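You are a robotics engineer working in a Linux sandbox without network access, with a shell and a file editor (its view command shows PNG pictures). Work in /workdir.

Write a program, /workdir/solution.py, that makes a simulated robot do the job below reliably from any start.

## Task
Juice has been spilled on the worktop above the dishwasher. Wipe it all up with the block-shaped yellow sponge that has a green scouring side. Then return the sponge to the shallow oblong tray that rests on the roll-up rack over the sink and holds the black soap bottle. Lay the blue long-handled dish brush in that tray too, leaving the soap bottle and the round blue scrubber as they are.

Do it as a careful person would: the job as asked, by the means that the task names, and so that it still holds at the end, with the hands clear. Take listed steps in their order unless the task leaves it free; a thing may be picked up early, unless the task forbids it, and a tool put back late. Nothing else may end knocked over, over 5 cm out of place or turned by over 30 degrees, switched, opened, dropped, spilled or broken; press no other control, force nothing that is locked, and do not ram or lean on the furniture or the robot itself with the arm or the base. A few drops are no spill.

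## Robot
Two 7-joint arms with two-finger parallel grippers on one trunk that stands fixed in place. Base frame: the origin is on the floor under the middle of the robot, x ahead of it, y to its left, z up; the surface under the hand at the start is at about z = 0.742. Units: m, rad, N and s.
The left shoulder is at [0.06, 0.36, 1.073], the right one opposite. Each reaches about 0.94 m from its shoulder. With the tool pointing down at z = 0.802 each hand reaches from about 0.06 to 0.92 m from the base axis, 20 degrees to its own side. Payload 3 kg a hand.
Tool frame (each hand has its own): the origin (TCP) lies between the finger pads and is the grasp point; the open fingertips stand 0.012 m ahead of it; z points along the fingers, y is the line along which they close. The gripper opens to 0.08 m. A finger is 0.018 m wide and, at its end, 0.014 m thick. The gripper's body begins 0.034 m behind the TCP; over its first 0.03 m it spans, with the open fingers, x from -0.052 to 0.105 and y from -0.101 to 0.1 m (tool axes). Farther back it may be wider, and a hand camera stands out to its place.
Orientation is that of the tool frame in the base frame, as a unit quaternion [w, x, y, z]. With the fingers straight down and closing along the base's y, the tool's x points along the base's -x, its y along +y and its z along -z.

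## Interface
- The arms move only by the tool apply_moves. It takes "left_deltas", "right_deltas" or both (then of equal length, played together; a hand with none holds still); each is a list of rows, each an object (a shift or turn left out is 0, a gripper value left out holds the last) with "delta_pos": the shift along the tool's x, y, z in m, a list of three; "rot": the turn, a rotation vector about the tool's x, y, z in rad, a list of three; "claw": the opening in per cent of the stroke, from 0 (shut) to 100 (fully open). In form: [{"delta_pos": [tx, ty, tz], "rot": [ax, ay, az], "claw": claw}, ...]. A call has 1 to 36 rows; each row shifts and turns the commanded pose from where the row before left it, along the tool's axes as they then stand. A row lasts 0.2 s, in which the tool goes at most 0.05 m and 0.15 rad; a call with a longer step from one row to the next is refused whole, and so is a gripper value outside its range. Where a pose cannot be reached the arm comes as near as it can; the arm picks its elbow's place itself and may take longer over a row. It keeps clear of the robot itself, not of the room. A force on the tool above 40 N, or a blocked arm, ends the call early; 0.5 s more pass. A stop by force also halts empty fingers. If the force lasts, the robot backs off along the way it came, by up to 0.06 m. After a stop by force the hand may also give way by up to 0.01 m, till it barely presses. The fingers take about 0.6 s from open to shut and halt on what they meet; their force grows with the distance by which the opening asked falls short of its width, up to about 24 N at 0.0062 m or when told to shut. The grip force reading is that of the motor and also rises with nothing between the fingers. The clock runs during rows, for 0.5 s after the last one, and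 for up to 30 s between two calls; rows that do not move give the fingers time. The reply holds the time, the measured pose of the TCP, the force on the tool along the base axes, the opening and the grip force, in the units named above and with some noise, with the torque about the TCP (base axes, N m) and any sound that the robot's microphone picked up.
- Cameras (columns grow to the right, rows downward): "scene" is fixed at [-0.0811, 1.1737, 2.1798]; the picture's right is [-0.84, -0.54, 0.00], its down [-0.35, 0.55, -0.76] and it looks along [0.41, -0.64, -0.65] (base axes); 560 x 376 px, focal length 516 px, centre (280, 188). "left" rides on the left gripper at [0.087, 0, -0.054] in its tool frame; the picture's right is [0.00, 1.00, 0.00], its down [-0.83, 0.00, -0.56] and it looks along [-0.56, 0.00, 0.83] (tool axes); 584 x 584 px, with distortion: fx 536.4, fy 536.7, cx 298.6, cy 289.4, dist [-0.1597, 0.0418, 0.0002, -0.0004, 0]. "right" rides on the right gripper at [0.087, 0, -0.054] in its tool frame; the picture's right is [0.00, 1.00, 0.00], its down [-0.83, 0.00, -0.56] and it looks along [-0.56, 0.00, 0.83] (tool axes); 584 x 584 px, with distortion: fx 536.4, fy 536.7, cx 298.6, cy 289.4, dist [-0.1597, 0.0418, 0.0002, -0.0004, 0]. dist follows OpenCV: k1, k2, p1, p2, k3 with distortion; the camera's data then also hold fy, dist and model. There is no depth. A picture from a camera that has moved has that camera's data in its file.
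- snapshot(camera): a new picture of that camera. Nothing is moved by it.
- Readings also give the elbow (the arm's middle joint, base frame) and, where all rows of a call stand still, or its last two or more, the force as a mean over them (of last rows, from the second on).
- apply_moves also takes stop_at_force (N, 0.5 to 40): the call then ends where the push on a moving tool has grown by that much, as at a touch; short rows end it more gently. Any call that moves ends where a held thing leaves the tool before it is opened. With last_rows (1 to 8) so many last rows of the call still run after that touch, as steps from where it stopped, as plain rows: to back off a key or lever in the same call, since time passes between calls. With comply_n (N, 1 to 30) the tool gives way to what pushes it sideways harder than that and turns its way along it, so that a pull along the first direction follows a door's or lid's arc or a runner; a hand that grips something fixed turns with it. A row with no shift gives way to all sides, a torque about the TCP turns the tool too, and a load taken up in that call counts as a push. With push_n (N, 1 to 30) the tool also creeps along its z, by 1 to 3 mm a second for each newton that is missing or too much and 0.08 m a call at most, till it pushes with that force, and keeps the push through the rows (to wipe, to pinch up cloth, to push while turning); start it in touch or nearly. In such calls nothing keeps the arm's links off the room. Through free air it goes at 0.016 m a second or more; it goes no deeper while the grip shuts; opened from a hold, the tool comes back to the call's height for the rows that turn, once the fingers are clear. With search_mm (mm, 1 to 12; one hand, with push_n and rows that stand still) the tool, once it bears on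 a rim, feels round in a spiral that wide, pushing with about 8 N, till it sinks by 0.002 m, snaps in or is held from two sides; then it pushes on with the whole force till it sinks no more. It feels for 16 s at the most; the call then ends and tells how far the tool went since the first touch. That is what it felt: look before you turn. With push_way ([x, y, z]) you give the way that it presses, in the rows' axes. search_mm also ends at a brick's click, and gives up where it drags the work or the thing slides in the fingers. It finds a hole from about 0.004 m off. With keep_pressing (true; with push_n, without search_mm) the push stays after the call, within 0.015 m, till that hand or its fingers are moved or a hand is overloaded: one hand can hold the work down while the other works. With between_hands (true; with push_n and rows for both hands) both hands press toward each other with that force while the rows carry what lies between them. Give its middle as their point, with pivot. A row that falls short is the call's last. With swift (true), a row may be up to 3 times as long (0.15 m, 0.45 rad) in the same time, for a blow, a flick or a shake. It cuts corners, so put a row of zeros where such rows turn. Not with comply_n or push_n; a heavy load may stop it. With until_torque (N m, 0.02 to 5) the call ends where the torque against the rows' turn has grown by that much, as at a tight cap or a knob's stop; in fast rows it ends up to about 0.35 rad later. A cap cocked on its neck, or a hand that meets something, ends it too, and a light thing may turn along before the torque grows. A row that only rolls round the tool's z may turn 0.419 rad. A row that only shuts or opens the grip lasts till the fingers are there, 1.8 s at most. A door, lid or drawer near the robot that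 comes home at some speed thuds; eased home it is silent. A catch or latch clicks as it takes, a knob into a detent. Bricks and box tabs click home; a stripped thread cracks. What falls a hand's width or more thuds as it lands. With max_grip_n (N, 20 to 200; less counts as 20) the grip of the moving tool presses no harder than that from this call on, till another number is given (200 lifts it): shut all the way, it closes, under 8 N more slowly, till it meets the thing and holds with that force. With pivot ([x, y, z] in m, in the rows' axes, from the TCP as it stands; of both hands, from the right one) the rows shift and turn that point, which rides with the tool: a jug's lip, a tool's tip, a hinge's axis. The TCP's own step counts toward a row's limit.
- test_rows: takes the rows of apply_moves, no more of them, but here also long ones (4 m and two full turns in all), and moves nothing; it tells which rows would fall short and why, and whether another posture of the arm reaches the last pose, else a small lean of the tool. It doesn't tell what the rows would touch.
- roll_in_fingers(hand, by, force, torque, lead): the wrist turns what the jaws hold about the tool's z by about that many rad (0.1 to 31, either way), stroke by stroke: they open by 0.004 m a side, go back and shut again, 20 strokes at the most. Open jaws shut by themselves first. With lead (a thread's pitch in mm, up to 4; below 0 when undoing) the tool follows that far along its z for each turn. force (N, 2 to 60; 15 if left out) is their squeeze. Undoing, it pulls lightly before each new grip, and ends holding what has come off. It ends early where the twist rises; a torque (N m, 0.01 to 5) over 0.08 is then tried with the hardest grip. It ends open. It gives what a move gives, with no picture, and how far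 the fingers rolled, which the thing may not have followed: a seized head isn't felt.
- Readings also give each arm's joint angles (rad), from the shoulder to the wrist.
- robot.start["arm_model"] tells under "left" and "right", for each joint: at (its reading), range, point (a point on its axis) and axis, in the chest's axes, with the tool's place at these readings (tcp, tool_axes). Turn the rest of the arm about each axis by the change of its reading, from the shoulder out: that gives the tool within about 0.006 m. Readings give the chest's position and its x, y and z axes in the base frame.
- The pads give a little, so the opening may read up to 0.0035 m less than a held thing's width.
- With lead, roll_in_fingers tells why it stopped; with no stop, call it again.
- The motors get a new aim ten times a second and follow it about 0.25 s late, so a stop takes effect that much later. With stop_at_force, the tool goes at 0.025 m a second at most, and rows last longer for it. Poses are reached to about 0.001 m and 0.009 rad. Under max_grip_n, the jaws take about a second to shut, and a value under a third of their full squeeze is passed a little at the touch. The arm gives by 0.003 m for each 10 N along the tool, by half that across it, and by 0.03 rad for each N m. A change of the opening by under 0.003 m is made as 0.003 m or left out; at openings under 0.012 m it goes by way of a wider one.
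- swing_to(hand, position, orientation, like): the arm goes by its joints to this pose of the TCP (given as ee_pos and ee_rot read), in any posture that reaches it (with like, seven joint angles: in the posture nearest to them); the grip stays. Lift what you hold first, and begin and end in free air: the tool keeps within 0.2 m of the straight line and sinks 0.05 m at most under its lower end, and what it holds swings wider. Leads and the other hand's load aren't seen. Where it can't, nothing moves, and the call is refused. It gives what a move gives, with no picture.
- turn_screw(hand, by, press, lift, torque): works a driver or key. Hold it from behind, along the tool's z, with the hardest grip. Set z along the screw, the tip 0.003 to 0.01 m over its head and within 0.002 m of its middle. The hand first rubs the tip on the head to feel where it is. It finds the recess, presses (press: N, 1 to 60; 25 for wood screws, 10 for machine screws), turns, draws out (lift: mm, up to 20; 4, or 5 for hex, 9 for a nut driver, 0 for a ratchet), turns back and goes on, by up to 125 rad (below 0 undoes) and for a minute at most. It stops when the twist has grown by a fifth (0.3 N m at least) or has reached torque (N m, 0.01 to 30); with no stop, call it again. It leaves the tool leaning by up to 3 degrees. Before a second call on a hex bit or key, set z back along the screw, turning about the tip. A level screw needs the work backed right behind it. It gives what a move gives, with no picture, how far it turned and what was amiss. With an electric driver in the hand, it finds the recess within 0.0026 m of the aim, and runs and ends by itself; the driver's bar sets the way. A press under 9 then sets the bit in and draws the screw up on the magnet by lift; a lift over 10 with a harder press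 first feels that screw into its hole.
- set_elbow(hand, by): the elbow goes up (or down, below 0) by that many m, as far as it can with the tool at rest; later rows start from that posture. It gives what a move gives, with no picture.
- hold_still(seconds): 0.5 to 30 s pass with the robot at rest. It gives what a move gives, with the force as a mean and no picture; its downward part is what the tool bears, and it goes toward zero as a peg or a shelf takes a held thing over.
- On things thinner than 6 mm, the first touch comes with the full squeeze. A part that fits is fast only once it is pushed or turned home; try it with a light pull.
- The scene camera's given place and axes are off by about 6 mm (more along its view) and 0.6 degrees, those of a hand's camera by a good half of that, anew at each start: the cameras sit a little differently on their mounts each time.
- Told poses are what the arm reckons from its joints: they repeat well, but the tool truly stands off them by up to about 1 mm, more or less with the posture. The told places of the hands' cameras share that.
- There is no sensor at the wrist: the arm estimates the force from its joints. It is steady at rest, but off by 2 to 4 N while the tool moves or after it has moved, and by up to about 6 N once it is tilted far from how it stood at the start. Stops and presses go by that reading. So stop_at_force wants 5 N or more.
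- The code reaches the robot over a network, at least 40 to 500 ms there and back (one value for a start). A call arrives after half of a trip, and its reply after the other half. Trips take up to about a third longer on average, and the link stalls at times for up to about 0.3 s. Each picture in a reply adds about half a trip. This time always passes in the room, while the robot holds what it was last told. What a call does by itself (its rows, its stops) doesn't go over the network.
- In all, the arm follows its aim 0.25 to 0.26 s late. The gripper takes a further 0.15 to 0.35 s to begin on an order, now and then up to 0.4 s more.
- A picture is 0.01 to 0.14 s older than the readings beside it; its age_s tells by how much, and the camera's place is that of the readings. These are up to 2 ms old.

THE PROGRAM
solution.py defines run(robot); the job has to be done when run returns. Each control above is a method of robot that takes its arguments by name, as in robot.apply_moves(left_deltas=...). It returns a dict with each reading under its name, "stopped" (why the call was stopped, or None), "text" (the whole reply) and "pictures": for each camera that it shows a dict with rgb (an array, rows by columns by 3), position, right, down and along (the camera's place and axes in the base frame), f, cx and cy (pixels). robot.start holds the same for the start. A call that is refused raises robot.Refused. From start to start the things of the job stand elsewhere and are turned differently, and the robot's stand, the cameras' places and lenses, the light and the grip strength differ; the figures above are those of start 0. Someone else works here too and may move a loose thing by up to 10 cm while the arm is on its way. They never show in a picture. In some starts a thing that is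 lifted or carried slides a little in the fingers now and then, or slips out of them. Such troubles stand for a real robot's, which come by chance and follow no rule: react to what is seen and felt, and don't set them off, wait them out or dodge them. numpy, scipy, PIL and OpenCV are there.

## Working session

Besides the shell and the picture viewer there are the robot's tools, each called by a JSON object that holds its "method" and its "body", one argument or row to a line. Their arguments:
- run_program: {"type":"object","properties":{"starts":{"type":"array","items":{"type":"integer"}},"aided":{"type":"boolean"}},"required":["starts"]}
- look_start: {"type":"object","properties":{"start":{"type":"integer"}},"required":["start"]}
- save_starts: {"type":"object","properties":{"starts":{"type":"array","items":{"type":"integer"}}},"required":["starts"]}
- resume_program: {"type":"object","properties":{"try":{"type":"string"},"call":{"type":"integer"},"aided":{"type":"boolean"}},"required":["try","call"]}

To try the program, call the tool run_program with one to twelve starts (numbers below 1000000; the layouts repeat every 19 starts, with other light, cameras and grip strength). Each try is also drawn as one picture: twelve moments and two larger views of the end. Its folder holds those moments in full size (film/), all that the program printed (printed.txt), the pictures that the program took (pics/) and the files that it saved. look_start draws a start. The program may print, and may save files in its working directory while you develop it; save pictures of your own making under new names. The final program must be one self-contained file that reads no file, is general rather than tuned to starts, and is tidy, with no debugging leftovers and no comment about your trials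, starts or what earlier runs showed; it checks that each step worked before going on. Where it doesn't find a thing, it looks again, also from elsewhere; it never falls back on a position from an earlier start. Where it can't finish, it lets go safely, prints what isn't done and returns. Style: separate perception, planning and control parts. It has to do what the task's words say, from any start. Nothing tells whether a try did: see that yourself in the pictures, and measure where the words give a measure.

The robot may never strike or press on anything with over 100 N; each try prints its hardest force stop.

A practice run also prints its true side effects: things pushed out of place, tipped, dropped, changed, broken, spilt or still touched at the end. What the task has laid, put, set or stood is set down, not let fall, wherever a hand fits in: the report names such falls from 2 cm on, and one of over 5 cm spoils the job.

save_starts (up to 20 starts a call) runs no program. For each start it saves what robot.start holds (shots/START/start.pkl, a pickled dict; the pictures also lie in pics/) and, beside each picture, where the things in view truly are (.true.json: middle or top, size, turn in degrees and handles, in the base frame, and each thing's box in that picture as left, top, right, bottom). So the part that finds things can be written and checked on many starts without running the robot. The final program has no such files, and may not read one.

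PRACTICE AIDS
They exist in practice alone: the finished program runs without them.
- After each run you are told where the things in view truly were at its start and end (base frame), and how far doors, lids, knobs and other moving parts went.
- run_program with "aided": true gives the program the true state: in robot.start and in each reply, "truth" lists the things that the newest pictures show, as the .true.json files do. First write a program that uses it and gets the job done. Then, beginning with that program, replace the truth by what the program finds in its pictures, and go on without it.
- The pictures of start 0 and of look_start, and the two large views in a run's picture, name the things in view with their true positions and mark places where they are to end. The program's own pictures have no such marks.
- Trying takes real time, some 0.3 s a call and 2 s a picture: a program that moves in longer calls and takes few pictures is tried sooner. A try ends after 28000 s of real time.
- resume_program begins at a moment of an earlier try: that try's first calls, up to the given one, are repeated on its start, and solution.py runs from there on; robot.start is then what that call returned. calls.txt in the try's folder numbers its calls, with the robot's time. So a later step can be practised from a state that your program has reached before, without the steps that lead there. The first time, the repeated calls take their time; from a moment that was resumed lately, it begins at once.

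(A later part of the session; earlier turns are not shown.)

```bash
cd /workdir && sed -n 115,250p src/c_planning.py
```

```text
    cost: float


def sponge_grasps(attitude):
    """Across its width, squeezed just enough to wipe with it."""
    _, half_width, top = np.abs(attitude) @ SPONGE_HALF
    for (depth, depth_cost), along, yaw, lean, roll in itertools.product(
            ((0.007, 0.0), (0.003, 0.3)), (0.0, -0.015, 0.015), (0.0, np.pi),
            np.arange(-2, 3) * 0.15, (0.0, -0.1, 0.1)):
        pose = make_pose(rotation=attitude.T) @ make_pose((along, 0, top - depth), hand_rotation(yaw, lean, roll))
        cost = depth_cost + 40 * abs(along) + 1.5 * abs(lean) + 8 * abs(roll)
        yield Grasp(pose, round(2 * half_width, 3), 1.26 * half_width, 4.0, cost)


def brush_grasps(attitude):
    """Best by its head, which gives the pads the most to bear on, or else by the thin round handle.

    Upright fingers are much preferred: slanted ones fling the brush aside if it slips.
    """
    head, across, level = turn("y", BRUSH_HEAD_LEAN), turn("z", np.pi / 2), (0.0,)
    sites = [((0.007, 0, 0.046), head, np.arange(-3, 4) * 0.3, level, 0.048, 0.0),
             ((0.005, 0, 0.024), head @ turn("x", np.pi) @ across, level, (-0.12, 0.0, 0.12), 0.048, 0.3)]
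    for side in (head @ turn("x", np.pi / 2), head @ turn("x", -np.pi / 2)):
        sites += [((0.005, 0, 0.029), side, level, level, 0.059, 0.0),
                  ((0.006, 0, 0.031) + 0.003 * attitude[2], side @ across, level, (-0.12, 0.0, 0.12), 0.048, 0.2)]
    for x, z, cost in ((0.047, 0.049, 1.5), (0.07, 0.047, 1.5), (0.1, 0.04, 2.5), (0.13, 0.031, 3.5)):
        sites.append(((x, 0, z) + 0.004 * attitude[2], attitude.T, level, np.arange(-3, 4) * 0.15, 0.015, cost))
    for point, frame, yaws, rolls, width, cost in sites:
        for way, yaw, lean, roll in itertools.product((0.0, np.pi), yaws, np.arange(-7, 8) * 0.11, rolls):
            rotation = frame @ hand_rotation(way + yaw, lean, roll)
            tilt = np.arccos(np.clip(-attitude[2] @ rotation[:, 2], -1, 1))
            if tilt < 0.8:
                yield Grasp(make_pose(point, rotation), width, width - 0.004, 8.0,
                            cost + 0.5 * abs(yaw) + 2 * tilt + 8 * tilt ** 2)


def grasps_for(shape, attitude):
    """The grasps at which only the pads touch the thing."""
    def is_clear(grasp):
        points = transform(np.linalg.inv(grasp.pose), shape.skin)
        solids = HAND_BODY + finger_solids(grasp.width + APPROACH_PLAY)
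        return min(solid.distance(points).min() for solid in solids) > 0.0035

    return list(filter(is_clear, (sponge_grasps if shape is SPONGE else brush_grasps)(attitude)))


@dataclass
class Places:
    """Poses in which a thing might be set down, and what speaks against each."""
    poses: np.ndarray
    costs: np.ndarray

    def cheapest(self, count):
        order = np.argsort(self.costs)[:count]
        order = order[np.isfinite(self.costs[order])]
        return Places(self.poses[order], self.costs[order])


@dataclass
class Plan:
    shape: Shape
    hand: str
    grasp: Grasp
    goal: np.ndarray
    cost: float
    strokes: list = field(default_factory=list)     # poses of the sponge to wipe through on the way


def resting_poses(shape, attitude, cores, yaws, support_z):
    """The shape at rest over each of these points in each of these yaws."""
    poses = np.repeat([shape.resting(np.zeros(2), turn("z", yaw) @ attitude, support_z) for yaw in yaws], len(cores), 0)
    poses[:, :2, 3] += np.tile(cores, (len(yaws), 1))
    return poses


class Planner:
    """Chooses viewpoints, grasps, places and routes from what is known of the kitchen."""

    def __init__(self, kitchen, reaches):
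        self.kitchen, self.reaches = kitchen, reaches

    # ---- routes and viewpoints

    def obstacles(self, hand, but=None):
        """What the hand has to avoid, with the other hand parked."""
        parkings = [reach.parking for other, reach in self.reaches.items() if other != hand]
        return self.kitchen.obstacles(but) + [solid.at(parking) for parking in parkings for solid in HAND_BODY]

    def is_clear(self, hand, route, skins, solids, margin):
        """Whether a route keeps the margin from everything, or at least the room that its own ends have."""
        reach = self.reaches[hand]
        poses = reach.sweep(route, 0.015)
        eased = 0.25 * np.linalg.norm(poses[:, :2, 3] - poses[0, :2, 3], axis=1, keepdims=True)
        return reach.passable(poses) and all(
            (gap >= np.minimum(np.maximum(gap[0], np.minimum(gap[0] + eased, 0.012)), gap[-1]) - 0.004).all()
            for gap in (gaps(poses, skin, solids, margin) for skin in skins))

    @staticmethod
    def detours(start, goal, rises, pulls):
        """Routes that rise, draw back toward the robot, cross over, and do the reverse."""
        pairs = sorted(itertools.product(pulls, pulls), key=lambda pair: np.linalg.norm(pair, axis=1).sum())
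        for (start_rise, goal_rise), (start_pull, goal_pull) in itertools.product(rises, pairs):
            up, over = shifted(start, start_rise * UP), shifted(goal, goal_rise * UP)
            inner = [up, shifted(up, start_pull), shifted(over, goal_pull), over]
            yield [start, *(pose for before, pose in zip([start, *inner], inner)
                            if not np.allclose(pose, before) and not np.allclose(pose, goal)), goal]

    def free_route(self, hand, start, goal):
        """Waypoints for the empty hand, or None."""
        heights = np.array([start[2, 3], goal[2, 3]])
        rises = [(0.0, 0.0)] + [heights.max() + extra - heights for extra in (0.0, 0.06, 0.15)]
        routes = self.detours(start, goal, rises, [-pull * AHEAD for pull in (0.0, 0.08, 0.18)])
        solids = self.obstacles(hand)
        return next((route for route in routes if self.is_clear(hand, route, [hand_skin(STROKE)], solids, 0.034)), None)

    def fall_risk(self, shape, hold, route):
        """The cost of carrying a thing high up, or nearer to the worktop's edge than it starts and ends."""
        poses = np.array(route) @ hold
        ahead = transform(poses, shape.core)[:, 0] - self.kitchen.front_x
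        heights = transform(poses, shape.corners)[..., 2].min(1) - self.kitchen.worktop_z
        if ahead.min() < min(0.0, ahead[0], ahead[-1]) - 0.001:
            return np.inf
        return 25 * round(max(heights.max() - 0.062, 0) + min(0.085, ahead[0], ahead[-1]) - min(0.085, ahead.min()), 3)

    def carry_route(self, hand, shape, hold, start, goal, max_risk=np.inf):
        """The safest waypoints for a held thing, or None; hold is its pose in the tool frame."""
        bottoms = np.array([shape.bottom(tool @ hold) for tool in (start, goal)])
        levels = self.kitchen.worktop_z + np.array([0.03, 0.047, 0.06, 0.08, 0.135])
        rises = [level - bottoms for level in levels if level > bottoms[1] + 0.014]
        pulls = [(0.0, 0.0, 0.0), (-0.06, 0.0, 0.0), (-0.12, -0.015, 0.0), (-0.12, 0.015, 0.0), (-0.17, 0.0, 0.0)]
        routes = [(self.fall_risk(shape, hold, route), route) for route in self.detours(start, goal, rises, pulls)]
        skins = [transform(hold, shape.skin), hand_skin(CARRY_OPENING)]
        solids = self.obstacles(hand, but=shape)
        return next((route for risk, route in sorted(routes, key=lambda item: item[0])
                     if risk < max_risk and self.is_clear(hand, route, skins, solids, 0.016)), None)
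```

```bash
cd /workdir && cat src/b_perception.py
```

```text
# ======================================================================================
# Perception
# ======================================================================================

SLIDE_AND_TURN = (0, 1, 5)          # free parameters of a fit: shifts x, y, z, turns x, y, z
ALL_FREE = (0, 1, 2, 3, 4, 5)
BETWEEN_PADS = {SPONGE: (0, 2, 4), BRUSH: (2,)}     # the camera sees little of a held brush
CLEAR_MATCH = {SPONGE: 0.9, BRUSH: 0.845, SCRUBBER: 0.85}
FAIR_MATCH = {SPONGE: 0.75, BRUSH: 0.6, SCRUBBER: 0.7}


def disc(radius):
    size = 2 * max(1, int(round(radius))) + 1
    return cv2.getStructuringElement(cv2.MORPH_ELLIPSE, (size, size))


def morph(mask, operation, radius):
    return cv2.morphologyEx(mask.astype(np.uint8), operation, disc(radius)) > 0


def blobs(mask, min_area):
    """Connected pieces of a mask, the largest first."""
    count, labels, stats, _ = cv2.connectedComponentsWithStats(mask.astype(np.uint8))
    areas = stats[:, cv2.CC_STAT_AREA]
    return [labels == i for i in sorted(range(1, count), key=lambda i: -areas[i]) if areas[i] >= min_area]


def without_specks(mask, min_area):
    _, labels, stats, _ = cv2.connectedComponentsWithStats(mask.astype(np.uint8))
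    return mask & (stats[:, cv2.CC_STAT_AREA] >= min_area)[labels]


class View:
    """One picture, undistorted, with the place of its camera."""

    def __init__(self, picture):
        self.origin = np.array(picture["position"], float)
        self.axes = np.array([picture["right"], picture["down"], picture["along"]], float)
        self.focal = np.array([picture["f"], picture.get("fy", picture["f"])])
        pad = 30 if "dist" in picture else 0
        self.centre = np.array([picture["cx"], picture["cy"]]) + pad
        height, width = picture["rgb"].shape[:2]
        given, padded = (np.array([[self.focal[0], 0, cx], [0, self.focal[1], cy], [0, 0, 1]])
                         for cx, cy in (self.centre - pad, self.centre))
        us, vs = cv2.initUndistortRectifyMap(given, np.array(picture.get("dist", [0.0] * 5), float), None, padded,
                                             (width + 2 * pad, height + 2 * pad), cv2.CV_32FC1)
        rgb = cv2.remap(picture["rgb"], us, vs, cv2.INTER_LINEAR, borderMode=cv2.BORDER_REPLICATE)
        self.rgb = cv2.GaussianBlur(rgb.astype(np.float32) / 255, (0, 0), 0.7)
        self.visible = (us > 1) & (us < width - 2) & (vs > 1) & (vs < height - 2)
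        self.hue, self.saturation, self.value = cv2.split(cv2.cvtColor(self.rgb, cv2.COLOR_RGB2HSV))

    def depth(self, points):
        return (points - self.origin) @ self.axes[2]

    def project(self, points):
        local = (points - self.origin) @ self.axes.T
        return local[..., :2] / np.maximum(local[..., 2:], 0.01) * self.focal + self.centre

    def scale(self, point):
        """Pixels per metre at the point."""
        return self.focal[0] / max(self.depth(point), 0.03)

    def on_plane(self, pixels, z):
        flat = (np.asarray(pixels, float) - self.centre) / self.focal
        rays = flat @ self.axes[:2] + self.axes[2]
        return self.origin + rays * (z - self.origin[2]) / np.minimum(rays[..., 2:], -1e-3)

    def sample(self, image, points):
        """The image's values where a two-dimensional array of points appears; zero outside."""
        pixels = self.project(points).astype(np.float32)
        return cv2.remap(np.asarray(image, np.float32), pixels[..., 0], pixels[..., 1], cv2.INTER_LINEAR)

    def sees(self, points):
        return self.sample(self.visible, points) > 0.99

    def draw(self, corner_sets):
        """The silhouette of convex bodies."""
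        canvas = np.zeros(self.visible.shape, np.uint8)
        for corners in corner_sets:
            if self.depth(corners).max() > 0.02:
                outline = cv2.convexHull(np.round(self.project(corners) * 4).astype(np.int32))
                cv2.fillConvexPoly(canvas, outline, 1, shift=2)
        return canvas > 0

    def hide(self, corner_sets, margin):
        """Leave the pixels that these bodies cover out of account."""
        self.visible &= ~morph(self.draw(corner_sets), cv2.MORPH_DILATE, margin)

    def hued(self, low, high, saturation):
        return (self.hue > low) & (self.hue < high) & (self.saturation > saturation) & (self.value > 0.06)

    @cached_property
    def colours(self):
        """The pixels that have the colours of each shape."""
        lit = self.value > 0.22 * np.percentile(self.value, 75)
        blue = morph(self.hued(180, 216, 0.42) & lit, cv2.MORPH_OPEN, 1)
        green = morph(self.hued(110, 158, 0.45), cv2.MORPH_OPEN, 1)
        yellow = morph(self.hued(41, 110, 0.58), cv2.MORPH_OPEN, 1)
        stripe = yellow & morph(blue, cv2.MORPH_CLOSE, 15)
        sponge = ndimage.binary_propagation(green, mask=morph(green | yellow & ~stripe, cv2.MORPH_CLOSE, 2))
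        return {BRUSH: blue, SCRUBBER: blue | stripe, SPONGE: sponge}

    def mask(self, shape):
        return self.colours[shape] & self.visible


def outline_distance(polygons, pixels):
    """Signed distance of pixels from the outline of the hulls of these point sets."""
    distances = []
    for points in polygons:
        hull = points[cv2.convexHull(points.astype(np.float32), returnPoints=False)[:, 0]]
        edges = np.roll(hull, -1, axis=0) - hull
        normals = edges[:, ::-1] * [1, -1] / (np.linalg.norm(edges, axis=1, keepdims=True) + 1e-9)
        distances.append((pixels @ normals.T - (hull * normals).sum(1)).max(1))
    return np.min(distances, axis=0)


def mount_error(view, tool):
    """How far, in the tool frame, a hand's camera sits off its told place, from how it shows the open pads."""
    pad = np.array([(0.009, 0.0493, 0.0098), (0.009, 0.04, 0.0098), (0.009, 0.0493, -0.0039),
                    (0.009, 0.0405, -0.0141), (-0.0077, 0.04, 0.0123), (-0.0077, 0.04, -0.0059)])
    pads = [pad, pad * [1, -1, 1]]
    drawn = view.draw([transform(tool, corners) for corners in pads]) & view.visible
    near = morph(drawn, cv2.MORPH_DILATE, 35) & view.visible
    dark = morph(view.value < 1.5 * np.median(view.value[drawn]) + 0.04, cv2.MORPH_OPEN, 5) & near
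    edge = dark & ~morph(dark, cv2.MORPH_ERODE, 1) & morph(near, cv2.MORPH_ERODE, 2)
    pixels = np.argwhere(edge)[::8, ::-1].astype(float)
    if len(pixels) < 20:
        return np.zeros(3)

    def misfit(shift):
        return outline_distance([view.project(transform(tool, corners + shift)) for corners in pads], pixels) + 0.5

    shift = np.zeros(3)
    for tolerance in (6.0, 2.0):
        shift = least_squares(misfit, shift, loss="cauchy", f_scale=tolerance, x_scale=1e-3).x
    return -shift


class HandCamera:
    """Turns a hand's pictures into views, with the fingers left out and the mount's error corrected."""

    def __init__(self, hand):
        self.hand = hand
        self.errors = []

    def view(self, reply, tool, opening):
        view = View(reply["pictures"][self.hand])
        if opening > STROKE - 0.001 and len(self.errors) < 5:
            self.errors.append(mount_error(view, tool))
        if self.errors:
            view.origin += tool[:3, :3] @ np.median(self.errors, axis=0)
        view.hide([transform(tool, finger.corners) for finger in finger_solids(opening, 0.003)], 3)
        return view


class Silhouette:
    """The pixels of a thing's colour that one view shows around a guessed pose."""

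    def __init__(self, view, shape, pose):
        self.view, self.shape = view, shape
        self.scale = view.scale(transform(pose, shape.core))
        near = ndimage.distance_transform_edt(~self.drawn(pose)) < 0.025 * self.scale
        solid = without_specks(view.mask(shape), (0.005 * self.scale) ** 2)
        closed = morph(solid, cv2.MORPH_CLOSE, min(0.003 * self.scale, 22))
        self.mask = ndimage.binary_fill_holes(closed) & view.visible & near
        inner = morph(view.visible & near, cv2.MORPH_ERODE, 2)
        edge = np.argwhere(self.mask & ~morph(self.mask, cv2.MORPH_ERODE, 1) & inner)[:, ::-1]
        self.edge = edge[::max(1, len(edge) // 150)].astype(float)
        self.gap = ndimage.distance_transform_edt(view.visible & ~self.mask)

    def drawn(self, pose):
        return self.view.draw(self.shape.outlines(pose))

    def residuals(self, pose):
        """Misfits in millimetres: of the seen edge from the model's, and of the model from the seen pixels."""
        polygons = [self.view.project(corners) for corners in self.shape.outlines(pose)]
        spill = ndimage.map_coordinates(self.gap, np.vstack(polygons).T[::-1], order=1, mode="nearest")
        edges = outline_distance(polygons, self.edge) + 0.5
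        return np.concatenate([edges, spill]) * 1000 / self.scale

    def overlap(self, pose):
        """Shared and joint area of the model's and the seen silhouette, in square metres."""
        drawn = self.drawn(pose) & self.view.visible
        return np.array([(drawn & self.mask).sum(), (drawn | self.mask).sum()]) / self.scale ** 2


@dataclass
class Sighting:
    pose: np.ndarray
    match: float        # shared over joint area of the silhouettes
    area: float         # shared area

    def merit(self):
        return self.match ** 2 * self.area


def fit(shape, views, pose, free, axes=np.eye(3), stiffness=0.02):
    """Refine a pose until the shape's outline matches what the views show of its colour."""
    def varied(start, values):
        step = np.zeros(6)
        step[list(free)] = values
        spin = Rotation.from_rotvec(axes @ step[3:] / 100).as_matrix()
        pivot = transform(start, shape.core)
        return make_pose(pivot - spin @ pivot + axes @ step[:3] / 1000, spin) @ start

    silhouettes = []
    for tolerance in (6.0, 1.0):
        silhouettes = [Silhouette(view, shape, pose) for view in views]
        seen = [silhouette for silhouette in silhouettes if len(silhouette.edge) > 12]
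        if not seen:
            return Sighting(pose, 0.0, 0.0)
        result = least_squares(
            lambda values: np.concatenate([s.residuals(varied(pose, values - 1)) for s in seen]
                                          + [stiffness * (values - 1)]),
            np.ones(len(free)), loss="cauchy", f_scale=tolerance, diff_step=None, x_scale=10.0,
            ftol=1e-3, xtol=1e-3, max_nfev=40, jac="2-point")
        pose = varied(pose, result.x - 1)
    shared, joint = sum(silhouette.overlap(pose) for silhouette in silhouettes)
    return Sighting(pose, shared / max(joint, 1e-9), shared)


def guesses(shape, view, support_z, attitude, allowed):
    """Up to two distinct rough poses that would explain the coloured blobs of a view, the likeliest first."""
    mask = morph(view.mask(shape), cv2.MORPH_CLOSE, 3)
    gap = ndimage.distance_transform_edt(view.visible & ~mask).astype(np.float32)
    coloured = np.argwhere(mask)[:, ::-1].astype(float)
    scored = []
    for blob in blobs(mask, 25)[:4]:
        thickness = ndimage.distance_transform_edt(blob)
        pixel = np.argwhere(thickness > 0.8 * thickness.max()).mean(0)[::-1]
        core = view.on_plane(pixel, support_z + ((shape.core - shape.corners) @ attitude[2]).max())
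        nearby = coloured[np.linalg.norm(coloured - pixel, axis=1) < 2.5 * shape.radius * view.scale(core)]
        if not allowed(core) or not len(nearby):
            continue
        nearby, tolerance = nearby[::len(nearby) // 200 + 1], 0.01 * view.scale(core)
        for yaw in np.arange(0, shape.period, np.pi / 24):
            pose = shape.resting(core[:2], turn("z", yaw) @ attitude, support_z)
            unexplained = outline_distance([view.project(corners) for corners in shape.outlines(pose)], nearby)
            unseen = view.sample(gap, transform(pose, shape.skin[::3])[None])
            score = np.prod([np.exp(-(np.maximum(miss, 0) / tolerance) ** 2).mean() for miss in (unexplained, unseen)])
            scored.append((score, pose))
    poses = [pose for _, pose in sorted(scored, key=lambda item: -item[0])]
    return poses[:1] + list(itertools.islice((p for p in poses if shape.displacement(p, poses[0]) > 0.07), 1))


def spot(shape, views, support_z, allowed):
    """The best rough sighting that any one of the views gives, or None."""
    sightings = [fit(shape, [view], pose, SLIDE_AND_TURN) for view in views
                 for pose in guesses(shape, view, support_z, shape.attitudes[0], allowed)]
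    sightings = [s for s in sightings if s.match > 0.4 and allowed(transform(s.pose, shape.core))]
    return max(sightings, key=Sighting.merit, default=None)


def measure(shape, views, support_z, allowed):
    """The full pose from close views, or None; unusual attitudes are tried where the usual one fits badly."""
    best = None
    for attitude in shape.attitudes:
        sightings = [fit(shape, views, pose, SLIDE_AND_TURN)
                     for view in views for pose in guesses(shape, view, support_z, attitude, allowed)]
        if sightings:
            sighting = fit(shape, views, max(sightings, key=Sighting.merit).pose, ALL_FREE)
            best = max(filter(None, (best, sighting)), key=Sighting.merit)
            if best.match > CLEAR_MATCH[shape]:
                break
    return best


def settle(shape, views, sighting, support_z):
    """The sighting laid flat on its support, unless the views speak against that."""
    rotation = turn("z", heading(sighting.pose)) @ shape.attitude(sighting.pose)
    core = transform(sighting.pose, shape.core)
    flat = fit(shape, views, shape.resting(core[:2], rotation, support_z), SLIDE_AND_TURN)
    agrees = shape.displacement(flat.pose, sighting.pose) < 0.012 or flat.match > sighting.match - 0.03
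    return flat if agrees else sighting


class HoldWatch:
    """Follows a thing in the fingers: it keeps its place in the hand camera's picture unless it slides."""

    def __init__(self, shape, hold, view, tool):
        self.shape, self.hold = shape, hold
        self.seen = self.fitted(view, tool, hold)
        self.reference = Silhouette(view, shape, tool @ self.seen.pose)

    def fitted(self, view, tool, hold):
        sighting = fit(self.shape, [view], tool @ hold, BETWEEN_PADS[self.shape], tool[:3, :3], stiffness=0.2)
        return Sighting(np.linalg.inv(tool) @ sighting.pose, sighting.match, sighting.area)

    def update(self, view, tool):
        """Take in a new view; returns whether the thing has slid."""
        now = Silhouette(view, self.shape, tool @ self.seen.pose)
        changed = (now.mask ^ self.reference.mask) & view.visible & self.reference.view.visible
        if morph(changed, cv2.MORPH_OPEN, 6).sum() < 0.04 * self.reference.mask.sum():
            return False
        before, self.seen = self.seen, self.fitted(view, tool, self.seen.pose)
        self.reference = Silhouette(view, self.shape, tool @ self.seen.pose)
        hold, self.hold = self.hold, self.seen.pose @ np.linalg.inv(before.pose) @ self.hold
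        return self.shape.displacement(hold, self.hold) > 0.004


def plane_grid(centre, half, spacing, yaw=0.0):
    """A level grid of points; rows run along the yawed x."""
    xs, ys = np.meshgrid(*(np.arange(-h, h + spacing / 2, spacing) for h in half), indexing="ij")
    return np.stack([xs, ys, np.zeros_like(xs)], axis=-1) @ turn("z", yaw).T + centre


def find_tray(views, scrubber_at, floor_z):
    """The tray's pose (middle of its floor, x toward the wall) from its bright rim around the scrubber."""
    spacing, centre = 0.001, np.array([*scrubber_at[:2], floor_z + TRAY_DEPTH])
    along, across = np.round((TRAY_HALF - 0.003) / spacing).astype(int)

    def rim_evidence(yaw):
        grid = plane_grid(centre, 2 * TRAY_HALF - 0.04, spacing, yaw)
        ends, sides = np.zeros((2, *grid.shape[:2]))
        for view in views:
            bright = cv2.GaussianBlur(np.log(view.sample(view.value, grid) + 0.05), (0, 0), 1.0)
            clear = morph(view.sees(grid) & (view.sample(view.saturation, grid) < 0.45), cv2.MORPH_ERODE, 6)
            for axis, total in enumerate((ends, sides)):
                beside = np.maximum(np.roll(bright, 5, axis), np.roll(bright, -5, axis))
                total += np.clip(bright - beside, -0.05, 0.12) * clear
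        ends = ndimage.uniform_filter1d(ends, 2 * across - 20, axis=1)
        sides = ndimage.uniform_filter1d(sides, 2 * along - 20, axis=0)
        score = (ends[:-2 * along, across:-across] + 0.5 * ends[2 * along:, across:-across]
                 + sides[along:-along, :-2 * across] + sides[along:-along, 2 * across:]) / len(views)
        i, j = np.unravel_index(score.argmax(), score.shape)
        return score[i, j], yaw, grid[i + along, j + across]

    _, rough_yaw, _ = max((rim_evidence(yaw) for yaw in np.arange(-0.3, 0.31, 0.03)), key=lambda r: r[0])
    score, yaw, middle = max((rim_evidence(rough_yaw + yaw) for yaw in np.arange(-0.02, 0.021, 0.005)),
                             key=lambda r: r[0])
    return Sighting(make_pose([*middle[:2], floor_z], turn("z", yaw)), score, 0.0)


def find_bottle(views, tray):
    """The foot of the black bottle: the place in the tray above which the views are dark."""
    feet = plane_grid(tray[:3, 3], TRAY_FLOOR_HALF - 0.025, 0.005, heading(tray))
    dark, seen = np.zeros((2, *feet.shape[:2]))
    for view, height, side in itertools.product(views, (0.05, 0.09, 0.13), (-0.025, 0.0, 0.025)):
        points = feet + height * UP + side * tray[:3, 1]
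        open_view = view.sees(points) & (view.sample(view.mask(SCRUBBER) & (view.value > 0.3), points) < 0.5)
        dark += open_view * (view.sample(view.value, points) < 0.25)
        seen += open_view
    share = dark / (seen + 3)
    return feet[share > 0.9 * share.max()].mean(0) if share.max() > 0.4 else None


def find_towel_stand(views, area):
    """The foot of the paper towel stand, from the golden wire ring that it stands on, or None."""
    spacing = 0.003
    grid = plane_grid(area[0] + 0.006 * UP, area[1], spacing)
    radius = TOWEL_STAND_RADIUS / spacing
    kernel = np.hypot(*np.mgrid[-35:36, -35:36])
    kernel = (np.abs(kernel - radius) < 2).astype(np.float32)
    votes = np.zeros(grid.shape[:2])
    for view in views:
        gold = view.hued(37, 52, 0.5) & view.visible & ~morph(view.mask(SPONGE), cv2.MORPH_DILATE, 5)
        gold = morph(view.sample(gold, grid) > 0.3, cv2.MORPH_DILATE, 1)
        votes += cv2.filter2D(gold.astype(np.float32), -1, kernel / kernel.sum())
    best = np.unravel_index(votes.argmax(), votes.shape)
    return grid[best] - 0.006 * UP if votes[best] > 0.3 else None


def brown_patches(view, grid, min_area):
    """Where on a level grid the view shows brown liquid amid the pale worktop."""
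    spacing = np.linalg.norm(grid[0, 1] - grid[0, 0])
    logs = np.log(view.sample(view.rgb, grid) + 0.02)
    seen = view.sees(grid)
    pale = seen & (view.sample(view.saturation, grid) < 0.36) & (view.sample(view.value, grid) > 0.3)
    if pale.sum() < 100:
        return np.zeros_like(seen)
    redder, yellower = (tint - np.median(tint[pale])
                        for tint in (logs[..., 0] - logs[..., 1], logs[..., 1] - logs[..., 2]))
    brown = seen & (redder > 0.12) & (redder < 0.45) & (yellower > 0.1) & (yellower < 2.3 * redder)
    found = np.zeros_like(brown)
    for blob in blobs(morph(brown, cv2.MORPH_OPEN, 1), min_area / spacing ** 2):
        around = seen & morph(blob, cv2.MORPH_DILATE, 0.008 / spacing) & ~morph(blob, cv2.MORPH_DILATE, 0.003 / spacing)
        if around.any() and pale[around].mean() > 0.5 and np.median(redder[blob]) - np.median(redder[around]) > 0.12:
            found |= blob
    return found


def find_juice(views, area, min_area):
    """Points of an area (middle, half sizes) that show juice, and that no view shows far from any juice."""
    grid = plane_grid(*area, 0.002)
    patches = [brown_patches(view, grid, min_area) for view in views]
    juice = np.any(patches, axis=0)
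    for view, patch in zip(views, patches):
        pale = view.sees(grid) & (view.sample(view.saturation, grid) < 0.3) & (view.sample(view.value, grid) > 0.3)
        juice &= morph(patch, cv2.MORPH_DILATE, 8) | ~morph(pale, cv2.MORPH_ERODE, 3)
    return grid[juice]


@dataclass
class Kitchen:
    """What is known of the scene. The worktop lies left of the tray, whose far end is at the wall."""
    worktop_z: float = USUAL_WORKTOP_HEIGHT
    tray: np.ndarray = None
    scrubber: np.ndarray = None
    bottle: np.ndarray = None
    towel_stand: np.ndarray = None
    juice: np.ndarray = field(default_factory=lambda: np.empty((0, 3)))
    things: dict = field(default_factory=dict)      # the poses of the sponge and the brush

    @property
    def floor_z(self):
        return self.worktop_z + TRAY_FLOOR_ABOVE_WORKTOP

    @property
    def wall_x(self):
        return self.tray[0, 3] + TRAY_HALF[0]

    @property
    def front_x(self):
        return self.wall_x - USABLE_WORKTOP_DEPTH

    @property
    def sink_y(self):
        return self.tray[1, 3] + TRAY_HALF[1] + 0.04

    def worktop_area(self):
        """Middle and half sizes of the worktop beside the sink."""
        half = np.array([USABLE_WORKTOP_DEPTH / 2, 0.35])
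        return np.array([self.front_x + half[0], self.sink_y + half[1], self.worktop_z]), half

    def within_bounds(self, point):
        return self.front_x - 0.1 < point[0] < self.wall_x + 0.05 and -0.4 < point[1] - self.sink_y < 0.75

    def tray_overhang(self, points):
        """How far points stand out over the tray's outline; negative inside it."""
        return (np.abs(transform(np.linalg.inv(self.tray), points)[..., :2]) - TRAY_HALF).max()

    def support_z(self, point):
        if self.tray_overhang(point) < 0:
            return self.floor_z
        return self.worktop_z + (RACK_ABOVE_WORKTOP if point[1] < self.sink_y - 0.015 else 0.0)

    def in_tray(self, shape):
        pose = self.things[shape]
        return (self.tray_overhang(transform(pose, shape.corners)) < 0.002
                and shape.bottom(pose) < self.floor_z + 0.7 * TRAY_DEPTH)

    def tray_contents(self):
        if self.bottle is None:
            bottle = box((0.06, TRAY_HALF[0]), (-TRAY_HALF[1], TRAY_HALF[1]), (0, BOTTLE_HEIGHT)).at(self.tray)
        else:
            bottle = cylinder(self.bottle, BOTTLE_RADIUS, BOTTLE_HEIGHT)
        return [bottle, cylinder(self.scrubber[:3, 3], SCRUBBER_RADIUS, SCRUBBER_HEIGHT)]

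    def fixtures(self):
        """All that stays as it is, the worktop first."""
        z = self.worktop_z
        worktop = box((0.2, 1.6), (-1.5, 1.5), (z - 0.3, z))
        if self.tray is None:
            return [worktop]
        wall_x, sink_y = self.wall_x, self.sink_y
        wall = box((wall_x, wall_x + 0.3), (-1.5, 1.5), (z, z + 1))
        rack = box((self.front_x, wall_x), (sink_y - 0.8, sink_y), (z - 0.1, z + RACK_ABOVE_WORKTOP))
        tap = box((wall_x - 0.24, wall_x), (sink_y - 0.8, sink_y - 0.39), (z, z + 0.6))
        (long, wide), (inner_long, inner_wide) = TRAY_HALF, TRAY_HALF - 0.007
        rim = [box(xs, ys, (-0.003, TRAY_DEPTH)).at(self.tray) for side in (-1, 1)
               for xs, ys in (((side * inner_long, side * long), (-wide, wide)),
                              ((-long, long), (side * inner_wide, side * wide)))]
        if self.towel_stand is None:
            towels = box((wall_x - 0.17, wall_x), (sink_y + 0.5, sink_y + 0.8), (z, z + TOWEL_STAND_HEIGHT))
        else:
            towels = cylinder(self.towel_stand, TOWEL_STAND_RADIUS + 0.012, TOWEL_STAND_HEIGHT)
        return [worktop, wall, rack, tap, towels, *rim, *self.tray_contents()]

    def loose_solids(self, but=None):
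        return [solid for shape, pose in self.things.items() if shape is not but for solid in shape.solids(pose)]

    def obstacles(self, but=None):
        return self.fixtures() + self.loose_solids(but)
```

```bash
cd /workdir && cat dev/log.py dev/build.sh dev/sub.py dev/t_plan.py dev/t_hold.py dev/slips.py dev/dump.py; ls runs | tail -30
```

```text
# ---------------- dev logging (not part of the final program)
import time as _time, pickle as _pickle
np.set_printoptions(precision=3, suppress=True, linewidth=200)
_S = {"t": 0.0, "truth": {}, "n": 0}
def _log(*a):
    with open("log.txt", "a") as f: print("%6.1f" % _S["t"], *a, file=f)
_print = print
def print(*a, **k):
    if k: return _print(*a, **k)
    _print(*a); _log("PRINT", *a)
def _note(r):
    _S["t"] = r.get("time_s", _S["t"])
    t = r.get("truth")
    if t:
        for x in (t["things"] if isinstance(t, dict) else t): _S["truth"][x["name"]] = x
def _err(shape, pose):
    x = _S["truth"].get(shape.name)
    s = "at %s yaw %.0f tilt %.0f bottom %.4f" % (transform(pose, shape.core), np.degrees(heading(pose)), np.degrees(np.arccos(min(1, pose[2, 2]))), shape.bottom(pose))
    if x:
        c = transform(pose, np.array([0.082, 0, 0.025]) if shape is BRUSH else np.zeros(3))
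        s += " ERR %s yaw %.1f" % (np.round((c - x["centre"]) * 1e3, 1), (np.degrees(heading(pose)) - x.get("yaw", 92) + 90) % 180 - 90)
    return s
_play = Arm.play
def _p(self, rows, **o):
    r = _play(self, rows, **o); _note(self.reading); R = self.reading; h = self.hand
    _log("   mv", h[0], len(rows), {k: v for k, v in o.items() if k != "push_way"} or "", R[h + "_ee_pos"], "F", R[h + "_force"], "w", R[h + "_gripper_width"], R[h + "_grip_force"], (r or "")[:150])
    return r
Arm.play = _p
_view = HandCamera.view
def _l(self, reply, tool, opening):
    v = _view(self, reply, tool, opening); _note(reply); _S["n"] += 1
    _pickle.dump((reply["pictures"][self.hand], tool, opening, self.errors, self.hand, reply.get("truth")), open("v%02d.pkl" % _S["n"], "wb")); _log("   look", self.hand[0], "v%02d" % _S["n"])
    return v
HandCamera.view = _l
_fit = fit
_depth = [0]
def _wrap(name):
    f = globals()[name]
    def g(shape, *a, **k):
        _depth[0] += 1
        try: r = f(shape, *a, **k)
        finally: _depth[0] -= 1
        if _depth[0] == 0: _log(" ", name, shape.name, "none" if r is None else "m %.2f %s" % (r.match, _err(shape, r.pose)))
        return r
    globals()[name] = g
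for _n in ("fit", "spot", "measure", "settle"): _wrap(_n)
def _wrapj(name, show):
    f = getattr(Job, name)
    def g(self, *a):
        if name == "carry_out":
            p = a[0]; G = p.grasp.pose
            _log("PLAN", p.shape.name, p.hand, "site", G[:3, 3], "tilt/yaw", self.arms[p.hand].reach.coordinates(self.kitchen.things[p.shape] @ G)[[3, 4, 6]], "goal", p.goal[:3, 3], "%.0f" % np.degrees(heading(p.goal)), "cost %.1f" % p.cost, "strokes", len(p.strokes))
        r = f(self, *a)
        if show: _log(name.upper(), show(self, r))
        return r
    setattr(Job, name, g)
_wrapj("carry_out", None)
_wrapj("measure_tray", lambda j, r: (r, j.kitchen.tray[:3, 3], round(np.degrees(heading(j.kitchen.tray)), 1), j.kitchen.scrubber[:3, 3], j.kitchen.bottle, j.heights))
_wrapj("survey", lambda j, r: (np.array(j.heights), j.kitchen.towel_stand, len(j.kitchen.juice) * 0.04, j.kitchen.juice.min(0), j.kitchen.juice.max(0)))
_wrapj("look_for_juice", lambda j, r: (len(j.juice_left) * 0.04, j.juice_left.mean(0) if len(j.juice_left) else None))
_wrapj("has_slid", lambda j, r: r)

#!/bin/sh
cd /workdir && cat src/*.py > solution.py && if [ "$1" = log ]; then cat dev/log.py >> solution.py; fi; python3 -m py_compile solution.py && wc -l solution.py
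def sub(path, old, new):
    s=open(path).read(); assert s.count(old)==1,(path,old,s.count(old)); open(path,'w').write(s.replace(old,new))
A,B,C,D,J=['src/'+n for n in ('a_geometry.py','b_perception.py','c_planning.py','d_control.py','e_job.py')]
import sys,time; sys.path.insert(0,'dev')
from sheet import load,truth
exec(open('src/a_geometry.py').read()+open('src/b_perception.py').read()+open('src/c_planning.py').read())
np.set_printoptions(precision=3,suppress=True)
def world(s):
    d=load(s); t={x['name']:x for x in truth(s)}
    sp=np.array(t['sponge']['centre']); off=sp-[0.58,0.35,0.929]
    br=t['dish brush']; ya=np.radians(br['yaw'])+np.pi; head=np.array(br['centre'])-0.082*np.array([np.cos(ya),np.sin(ya),0])
    k=Kitchen(); k.tray=make_pose(off+[0.757,-0.153,0.932],turn('z',0.03)); k.scrubber=make_pose(off+[0.778,-0.138,0.932],turn('z',np.radians(-78)))
    k.bottle=off+[0.892,-0.16,0.932]; k.towel_stand=off+[0.866,0.562,0.915]
    g=plane_grid(off+[0.524,0.165,0.915],(0.044,0.054),0.002).reshape(-1,3); k.juice=g[(((g-off-[0.524,0.165,0.915])[:,:2]/[0.044,0.054])**2).sum(1)<1]
    k.things={SPONGE:make_pose(sp,turn('z',np.radians(92))),BRUSH:BRUSH.resting(head[:2],turn('z',ya),0.915)}
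    return k,Planner(k,{h:Reach(d,h) for h in HANDS}),off
def desc(P,k,p):
    if p is None: return 'NONE'
    G=p.grasp.pose; st=k.things[p.shape] if not p.strokes else p.strokes[-1]
    r=P.carry_route(p.hand,p.shape,np.linalg.inv(G),st@G,p.goal@G)
    c=P.reaches[p.hand].coordinates(k.things[p.shape]@G)
    intray=k.tray_overhang(p.goal[:3,3])<0
    g=transform(np.linalg.inv(k.tray),p.goal[:3,3])[:2] if intray else p.goal[:2,3]
    return '%s %s site %s tilt %s yaw %.1f -> %s %s %.0f cost %.1f lvl %.3f n%d'%(p.shape.name[:6],p.hand[0],G[[0,2],3],c[3:5].round(2),c[6],'TRAY' if intray else 'top',g,np.degrees(heading(p.goal)),p.cost,p.shape.bottom(r[1]@np.linalg.inv(G))-0.915,len(r))+' risk %.1f'%P.fall_risk(p.shape,np.linalg.inv(G),r)+' w%.3f'%p.grasp.width
def simulate(k,P,verbose=True):
    out=[]; t0=time.time()
    p=P.wiping(k.juice)
    if p is None:
        p=P.out_of_the_way(BRUSH); out.append('aside '+desc(P,k,p))
        if p is None: return False,out
        k.things[BRUSH]=p.goal; p=P.wiping(k.juice)
    out.append('wipe '+desc(P,k,p)+(' wyaw %.0f n%d'%(np.degrees(heading(p.strokes[0])),len(p.strokes)) if p else '')+' %.1fs'%(time.time()-t0))
    if p is None: return False,out
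    k.things[SPONGE]=p.goal
    for sh in (SPONGE,BRUSH):
        for i in range(4):
            t0=time.time(); p=P.toward_tray(sh); out.append(desc(P,k,p)+' %.1fs'%(time.time()-t0))
            if p is None: return False,out
            k.things[sh]=p.goal
            if k.in_tray(sh): break
        else: return False,out
    return True,out
if __name__=='__main__':
    for s in map(int,sys.argv[1:]):
        k,P,off=world(s); ok,out=simulate(k,P); print(s,ok); print('\n'.join('   '+o for o in out))
import sys,pickle
exec(open('src/a_geometry.py').read()+open('src/b_perception.py').read())
np.set_printoptions(precision=1,suppress=True)
def load(run,n):
    pic,tool,op,errs,hand,tr=pickle.load(open(f'runs/{run}/v{n:02d}.pkl','rb')); c=HandCamera(hand); c.errors=list(errs)
    return c.view({'pictures':{hand:pic}},tool,op),tool,op,tr
def brush(tr):
    x=[t for t in tr if t['name']=='dish brush'][0]; a=np.radians(x['yaw'])+np.pi
    return make_pose([*(np.array(x['centre'][:2])-0.082*np.array([np.cos(a),np.sin(a)])),0.915],turn('z',a))
for run,ns in (('012_start120',range(44,49)),('012_start120',range(35,40)),('012_start114',range(35,41))):
    w=None
    for n in ns:
        v,tool,op,tr=load(run,n)
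        if op>0.07: continue
        if w is None:
            w=HoldWatch(BRUSH,np.linalg.inv(tool)@brush(tr),v,tool); print(run,n,'match %.2f'%w.seen.match,1e3*(w.seen.pose-w.hold)[:3,3])
        else:
            now=Silhouette(v,BRUSH,tool@w.seen.pose); ch=(now.mask^w.reference.mask)&v.visible&w.reference.view.visible
            f=w.fitted(v,tool,w.seen.pose)
            print('  ',n,'changed %.3f'%(morph(ch,cv2.MORPH_OPEN,6).sum()/w.reference.mask.sum()),'%.2f'%f.match,1e3*(f.pose-w.seen.pose)[:3,3])
import sys,re,glob
for f in sorted(sum((glob.glob(a+'/log.txt') for a in sys.argv[1:]),[])):
    L=[l.rstrip() for l in open(f)]
    out=[]
    for i,l in enumerate(L):
        m=re.search(r'PLAN (dish brush|sponge) (\w+) site \[(.*?)\] tilt/yaw \[(.*?)\]',l)
        if m and m[1]!='sponge':
            j=i+1; g=None; res='ok'; t0=None; last=None
            while j<len(L) and 'PLAN' not in L[j]:
                mm=re.search(r'^\s*(\S+)\s+mv . (\d+) .*?\[(.*?)\] F .* w (\S+) (\S+)',L[j])
                if mm and mm[2]!='1' and float(mm[5])>3 and g is None: g=(mm[4],mm[5])
                if mm and mm[2]=='1' and float(mm[5])>3 and g is None: t0=float(mm[1]); g0=(mm[4],mm[5])
                if 'left the tool' in L[j] and mm and float(mm[5])<2 and res=='ok': res='SLIP %.1fs tcp [%s]'%(float(mm[1])-t0,mm[3])
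                if 'HAS_SLID True' in L[j] and res=='ok': res='slid'
                m2=re.search(r'settle dish brush m \S+ at \[(.*?)\] yaw (\S+) tilt (\S+)',L[j])
                if m2 and res.startswith('SLIP') and '->' not in res: res+=' -> [%s] yaw %s tilt %s'%m2.groups()
                j+=1
            print(f[5:17],m[2][0],'site',m[3].split()[0],m[3].split()[2],'tilt',' '.join('%.2f'%float(x) for x in m[4].split()),g0 if t0 else '',res)
import sys,pickle,cv2
sys.path.insert(0,'dev')
from mont import mont
run=sys.argv[1]; cols=int(sys.argv[2]); size=int(sys.argv[3]); fs=[]
for n in sys.argv[4:]:
    pic=pickle.load(open(f'runs/{run}/v{int(n):02d}.pkl','rb'))[0]; f=f'out/v{int(n):02d}.png'; cv2.imwrite(f,pic['rgb'][...,::-1]); fs.append(f)
mont(fs,'out/m.png',cols,size)
010_start3
011_start0
012_start114
012_start120
013_start135
013_start140
013_start143
013_start144
013_start145
013_start148
015_start172
015_start174
015_start179
015_start180
015_start183
015_start185
015_start187
015_start188
016_start190
016_start191
016_start192
016_start193
016_start194
016_start195
016_start196
016_start197
016_start198
016_start199
016_start203
016_start208
```

```bash
cd /workdir && grep -n -v " mv " runs/016_start208/log.txt | sed -n '60,140p' | cut -c1-200; echo; grep -h "fit dish brush" runs/016_*/log.txt | wc -l
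```

```text
104: 117.1   fit sponge m 0.98 at [0.62  0.018 0.93 ] yaw -180 tilt 1 bottom 0.9150 ERR [-2.  -0.3  1.1] yaw 88.3
106: 118.8    look r v29
107: 118.8 HAS_SLID False
109: 121.5    look r v30
110: 121.5 HAS_SLID False
112: 122.8    look r v31
113: 122.8 HAS_SLID False
121: 133.9    look r v32
123: 136.2    look r v33
124: 136.2   measure sponge m 0.99 at [ 0.653 -0.178  0.946] yaw 2 tilt 1 bottom 0.9316 ERR [-1.4 -0.1  0.4] yaw 89.7
125: 136.2   settle sponge m 0.99 at [ 0.653 -0.178  0.946] yaw 2 tilt 0 bottom 0.9317 ERR [-1.2  0.1 -0.3] yaw 89.7
126: 136.2 PLAN dish brush left site [0.007 0.    0.046] tilt/yaw [ 0.     0.507 -1.621] goal [ 0.623 -0.248  0.932] -5 cost 3.4 strokes 0
129: 144.3    look l v34
130: 144.3   fit dish brush m 0.80 at [0.71  0.224 0.948] yaw 87 tilt 0 bottom 0.9153 ERR [ 0.2 -0.4 -0. ] yaw 0.3
132: 146.5    look l v35
133: 146.5   fit dish brush m 0.81 at [0.711 0.223 0.948] yaw 87 tilt 0 bottom 0.9153 ERR [ 0.2 -1.  -0. ] yaw 0.4
137: 151.9    look l v36
138: 151.9   fit dish brush m 0.76 at [0.708 0.227 0.939] yaw 87 tilt 0 bottom 0.9063 ERR [-1.   2.8 -9.2] yaw 1.2
140: 153.8    look l v37
141: 153.8 HAS_SLID False
143: 156.3 PRINT trying again: the left arm was stopped in row 9 (left hand): the held thing left the tool; the commanded pose is now the measured one
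150: 165.6    look l v38
152: 167.9    look l v39
153: 167.9   measure dish brush m 0.76 at [0.555 0.263 0.936] yaw 5 tilt 93 bottom 0.9088 ERR [ 6.5  3.  -5.2] yaw -5.2
155: 175.1    look l v40
157: 177.4    look l v41
158: 177.4   measure dish brush m 0.87 at [0.546 0.26  0.939] yaw 4 tilt 93 bottom 0.9116 ERR [-2.6 -1.1 -0.7] yaw -6.0
159: 177.4   settle dish brush m 0.86 at [0.545 0.26  0.941] yaw 4 tilt 93 bottom 0.9147 ERR [-3.4 -0.8  1.4] yaw -5.9
160: 177.4 PLAN dish brush right site [0.047 0.004 0.049] tilt/yaw [-0.15   0.     3.213] goal [ 0.618 -0.215  0.961] -8 cost 6.6 strokes 0
163: 190.9    look r v42
164: 190.9   fit dish brush m 0.84 at [0.55  0.26  0.941] yaw 4 tilt 93 bottom 0.9147 ERR [ 1.4 -0.7  1.4] yaw -5.9
166: 193.0    look r v43
167: 193.0   fit dish brush m 0.84 at [0.55  0.261 0.941] yaw 4 tilt 93 bottom 0.9147 ERR [2.2 0.4 1.4] yaw -6.0
171: 197.9    look r v44
172: 197.9   fit dish brush m 0.78 at [0.545 0.259 0.943] yaw 4 tilt 93 bottom 0.9165 ERR [-3.  -2.3  3.2] yaw -5.9
174: 199.6    look r v45
175: 199.6 HAS_SLID False
177: 202.6 PRINT trying again: the right arm was stopped in row 11 (right hand): the held thing left the tool; the commanded pose is now the measured one
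184: 212.8    look r v46
186: 215.1    look r v47
187: 215.1   measure dish brush m 0.86 at [ 0.526 -0.021  0.94 ] yaw 30 tilt 156 bottom 0.9125 ERR [-1.2 -1.  -0.1] yaw 3.1
188: 215.1   settle dish brush m 0.85 at [ 0.525 -0.021  0.943] yaw 30 tilt 154 bottom 0.9147 ERR [-1.6 -1.  -1. ] yaw 3.3
189: 215.1 PLAN dish brush right site [0.005 0.    0.02 ] tilt/yaw [0.431 0.308 0.883] goal [0.593 0.004 0.973] 0 cost 8.5 strokes 0
191: 221.8    look r v48
192: 221.8   fit dish brush m 0.71 at [ 0.528 -0.021  0.943] yaw 31 tilt 154 bottom 0.9147 ERR [ 0.9  0.3 -1. ] yaw 4.2
194: 224.0    look r v49
195: 224.0   fit dish brush m 0.76 at [ 0.524 -0.024  0.943] yaw 38 tilt 154 bottom 0.9147 ERR [-8.5  5.3 -1. ] yaw 11.1
201: 231.2    look r v50
202: 231.2   fit dish brush m 0.79 at [ 0.526 -0.021  0.943] yaw 30 tilt 154 bottom 0.9157 ERR [-2.1 -0.4  0. ] yaw 2.2
204: 232.8    look r v51
205: 232.8 HAS_SLID False
207: 235.6    look r v52
208: 235.6   fit dish brush m 0.90 at [0.591 0.02  0.972] yaw 0 tilt 154 bottom 0.9447 ERR [-2.2  1.3 -0. ] yaw 2.2
209: 235.6 HAS_SLID False
211: 237.0    look r v53
212: 237.0   fit dish brush m 0.92 at [0.592 0.018 0.959] yaw 0 tilt 154 bottom 0.9305 ERR [-2.3  0.4 -0.2] yaw 2.2
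213: 237.0 HAS_SLID False
221: 248.2    look r v54
223: 250.5    look r v55
224: 250.5   measure dish brush m 0.84 at [0.594 0.018 0.94 ] yaw -0 tilt 158 bottom 0.9123 ERR [-1.3  0.1 -0.8] yaw 2.0
225: 250.5   settle dish brush m 0.81 at [0.594 0.018 0.943] yaw 1 tilt 154 bottom 0.9147 ERR [-2.  -0.1 -1. ] yaw 2.5
226: 250.5 PLAN dish brush right site [0.005 0.    0.02 ] tilt/yaw [-0.419 -0.287  2.839] goal [ 0.618 -0.256  0.99 ] -5 cost 5.2 strokes 0
228: 262.4    look r v56
229: 262.4   fit dish brush m 0.73 at [0.596 0.016 0.943] yaw 0 tilt 154 bottom 0.9147 ERR [ 0.8 -2.2 -1. ] yaw 2.4
231: 264.6    look r v57
232: 264.6   fit dish brush m 0.79 at [0.598 0.016 0.943] yaw 0 tilt 154 bottom 0.9147 ERR [ 2.8 -2.1 -1. ] yaw 2.0
238: 271.6    look r v58
239: 271.6   fit dish brush m 0.77 at [0.593 0.019 0.94 ] yaw 1 tilt 154 bottom 0.9118 ERR [-2.7  1.7 -3.9] yaw 2.6
241: 273.9    look r v59
242: 273.9   fit dish brush m 0.48 at [0.593 0.02  0.987] yaw 1 tilt 154 bottom 0.9586 ERR [ 13.5 -11.8  30.9] yaw -6.4
243: 273.9 HAS_SLID False
245: 275.9    look r v60
246: 275.9 HAS_SLID False
248: 279.9    look r v61
249: 279.9   fit dish brush m 0.26 at [ 0.501 -0.269  1.013] yaw -4 tilt 153 bottom 0.9846 ERR [ 51.2 -79.5  38.8] yaw -49.4
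250: 279.9 PRINT trying again: the dish brush has left the fingers
253: 283.5 PRINT while setting down: the right arm was stopped in row 3 (right hand): the held thing left the tool; the commanded pose is now the measured one
260: 293.7    look r v62
262: 296.0    look r v63
263: 296.0   measure dish brush m 0.68 at [ 0.779 -0.232  0.947] yaw 8 tilt 174 bottom 0.9186 ERR [421.8 -69.1  13.2] yaw -26.7
265: 304.4    look r v64

93
```

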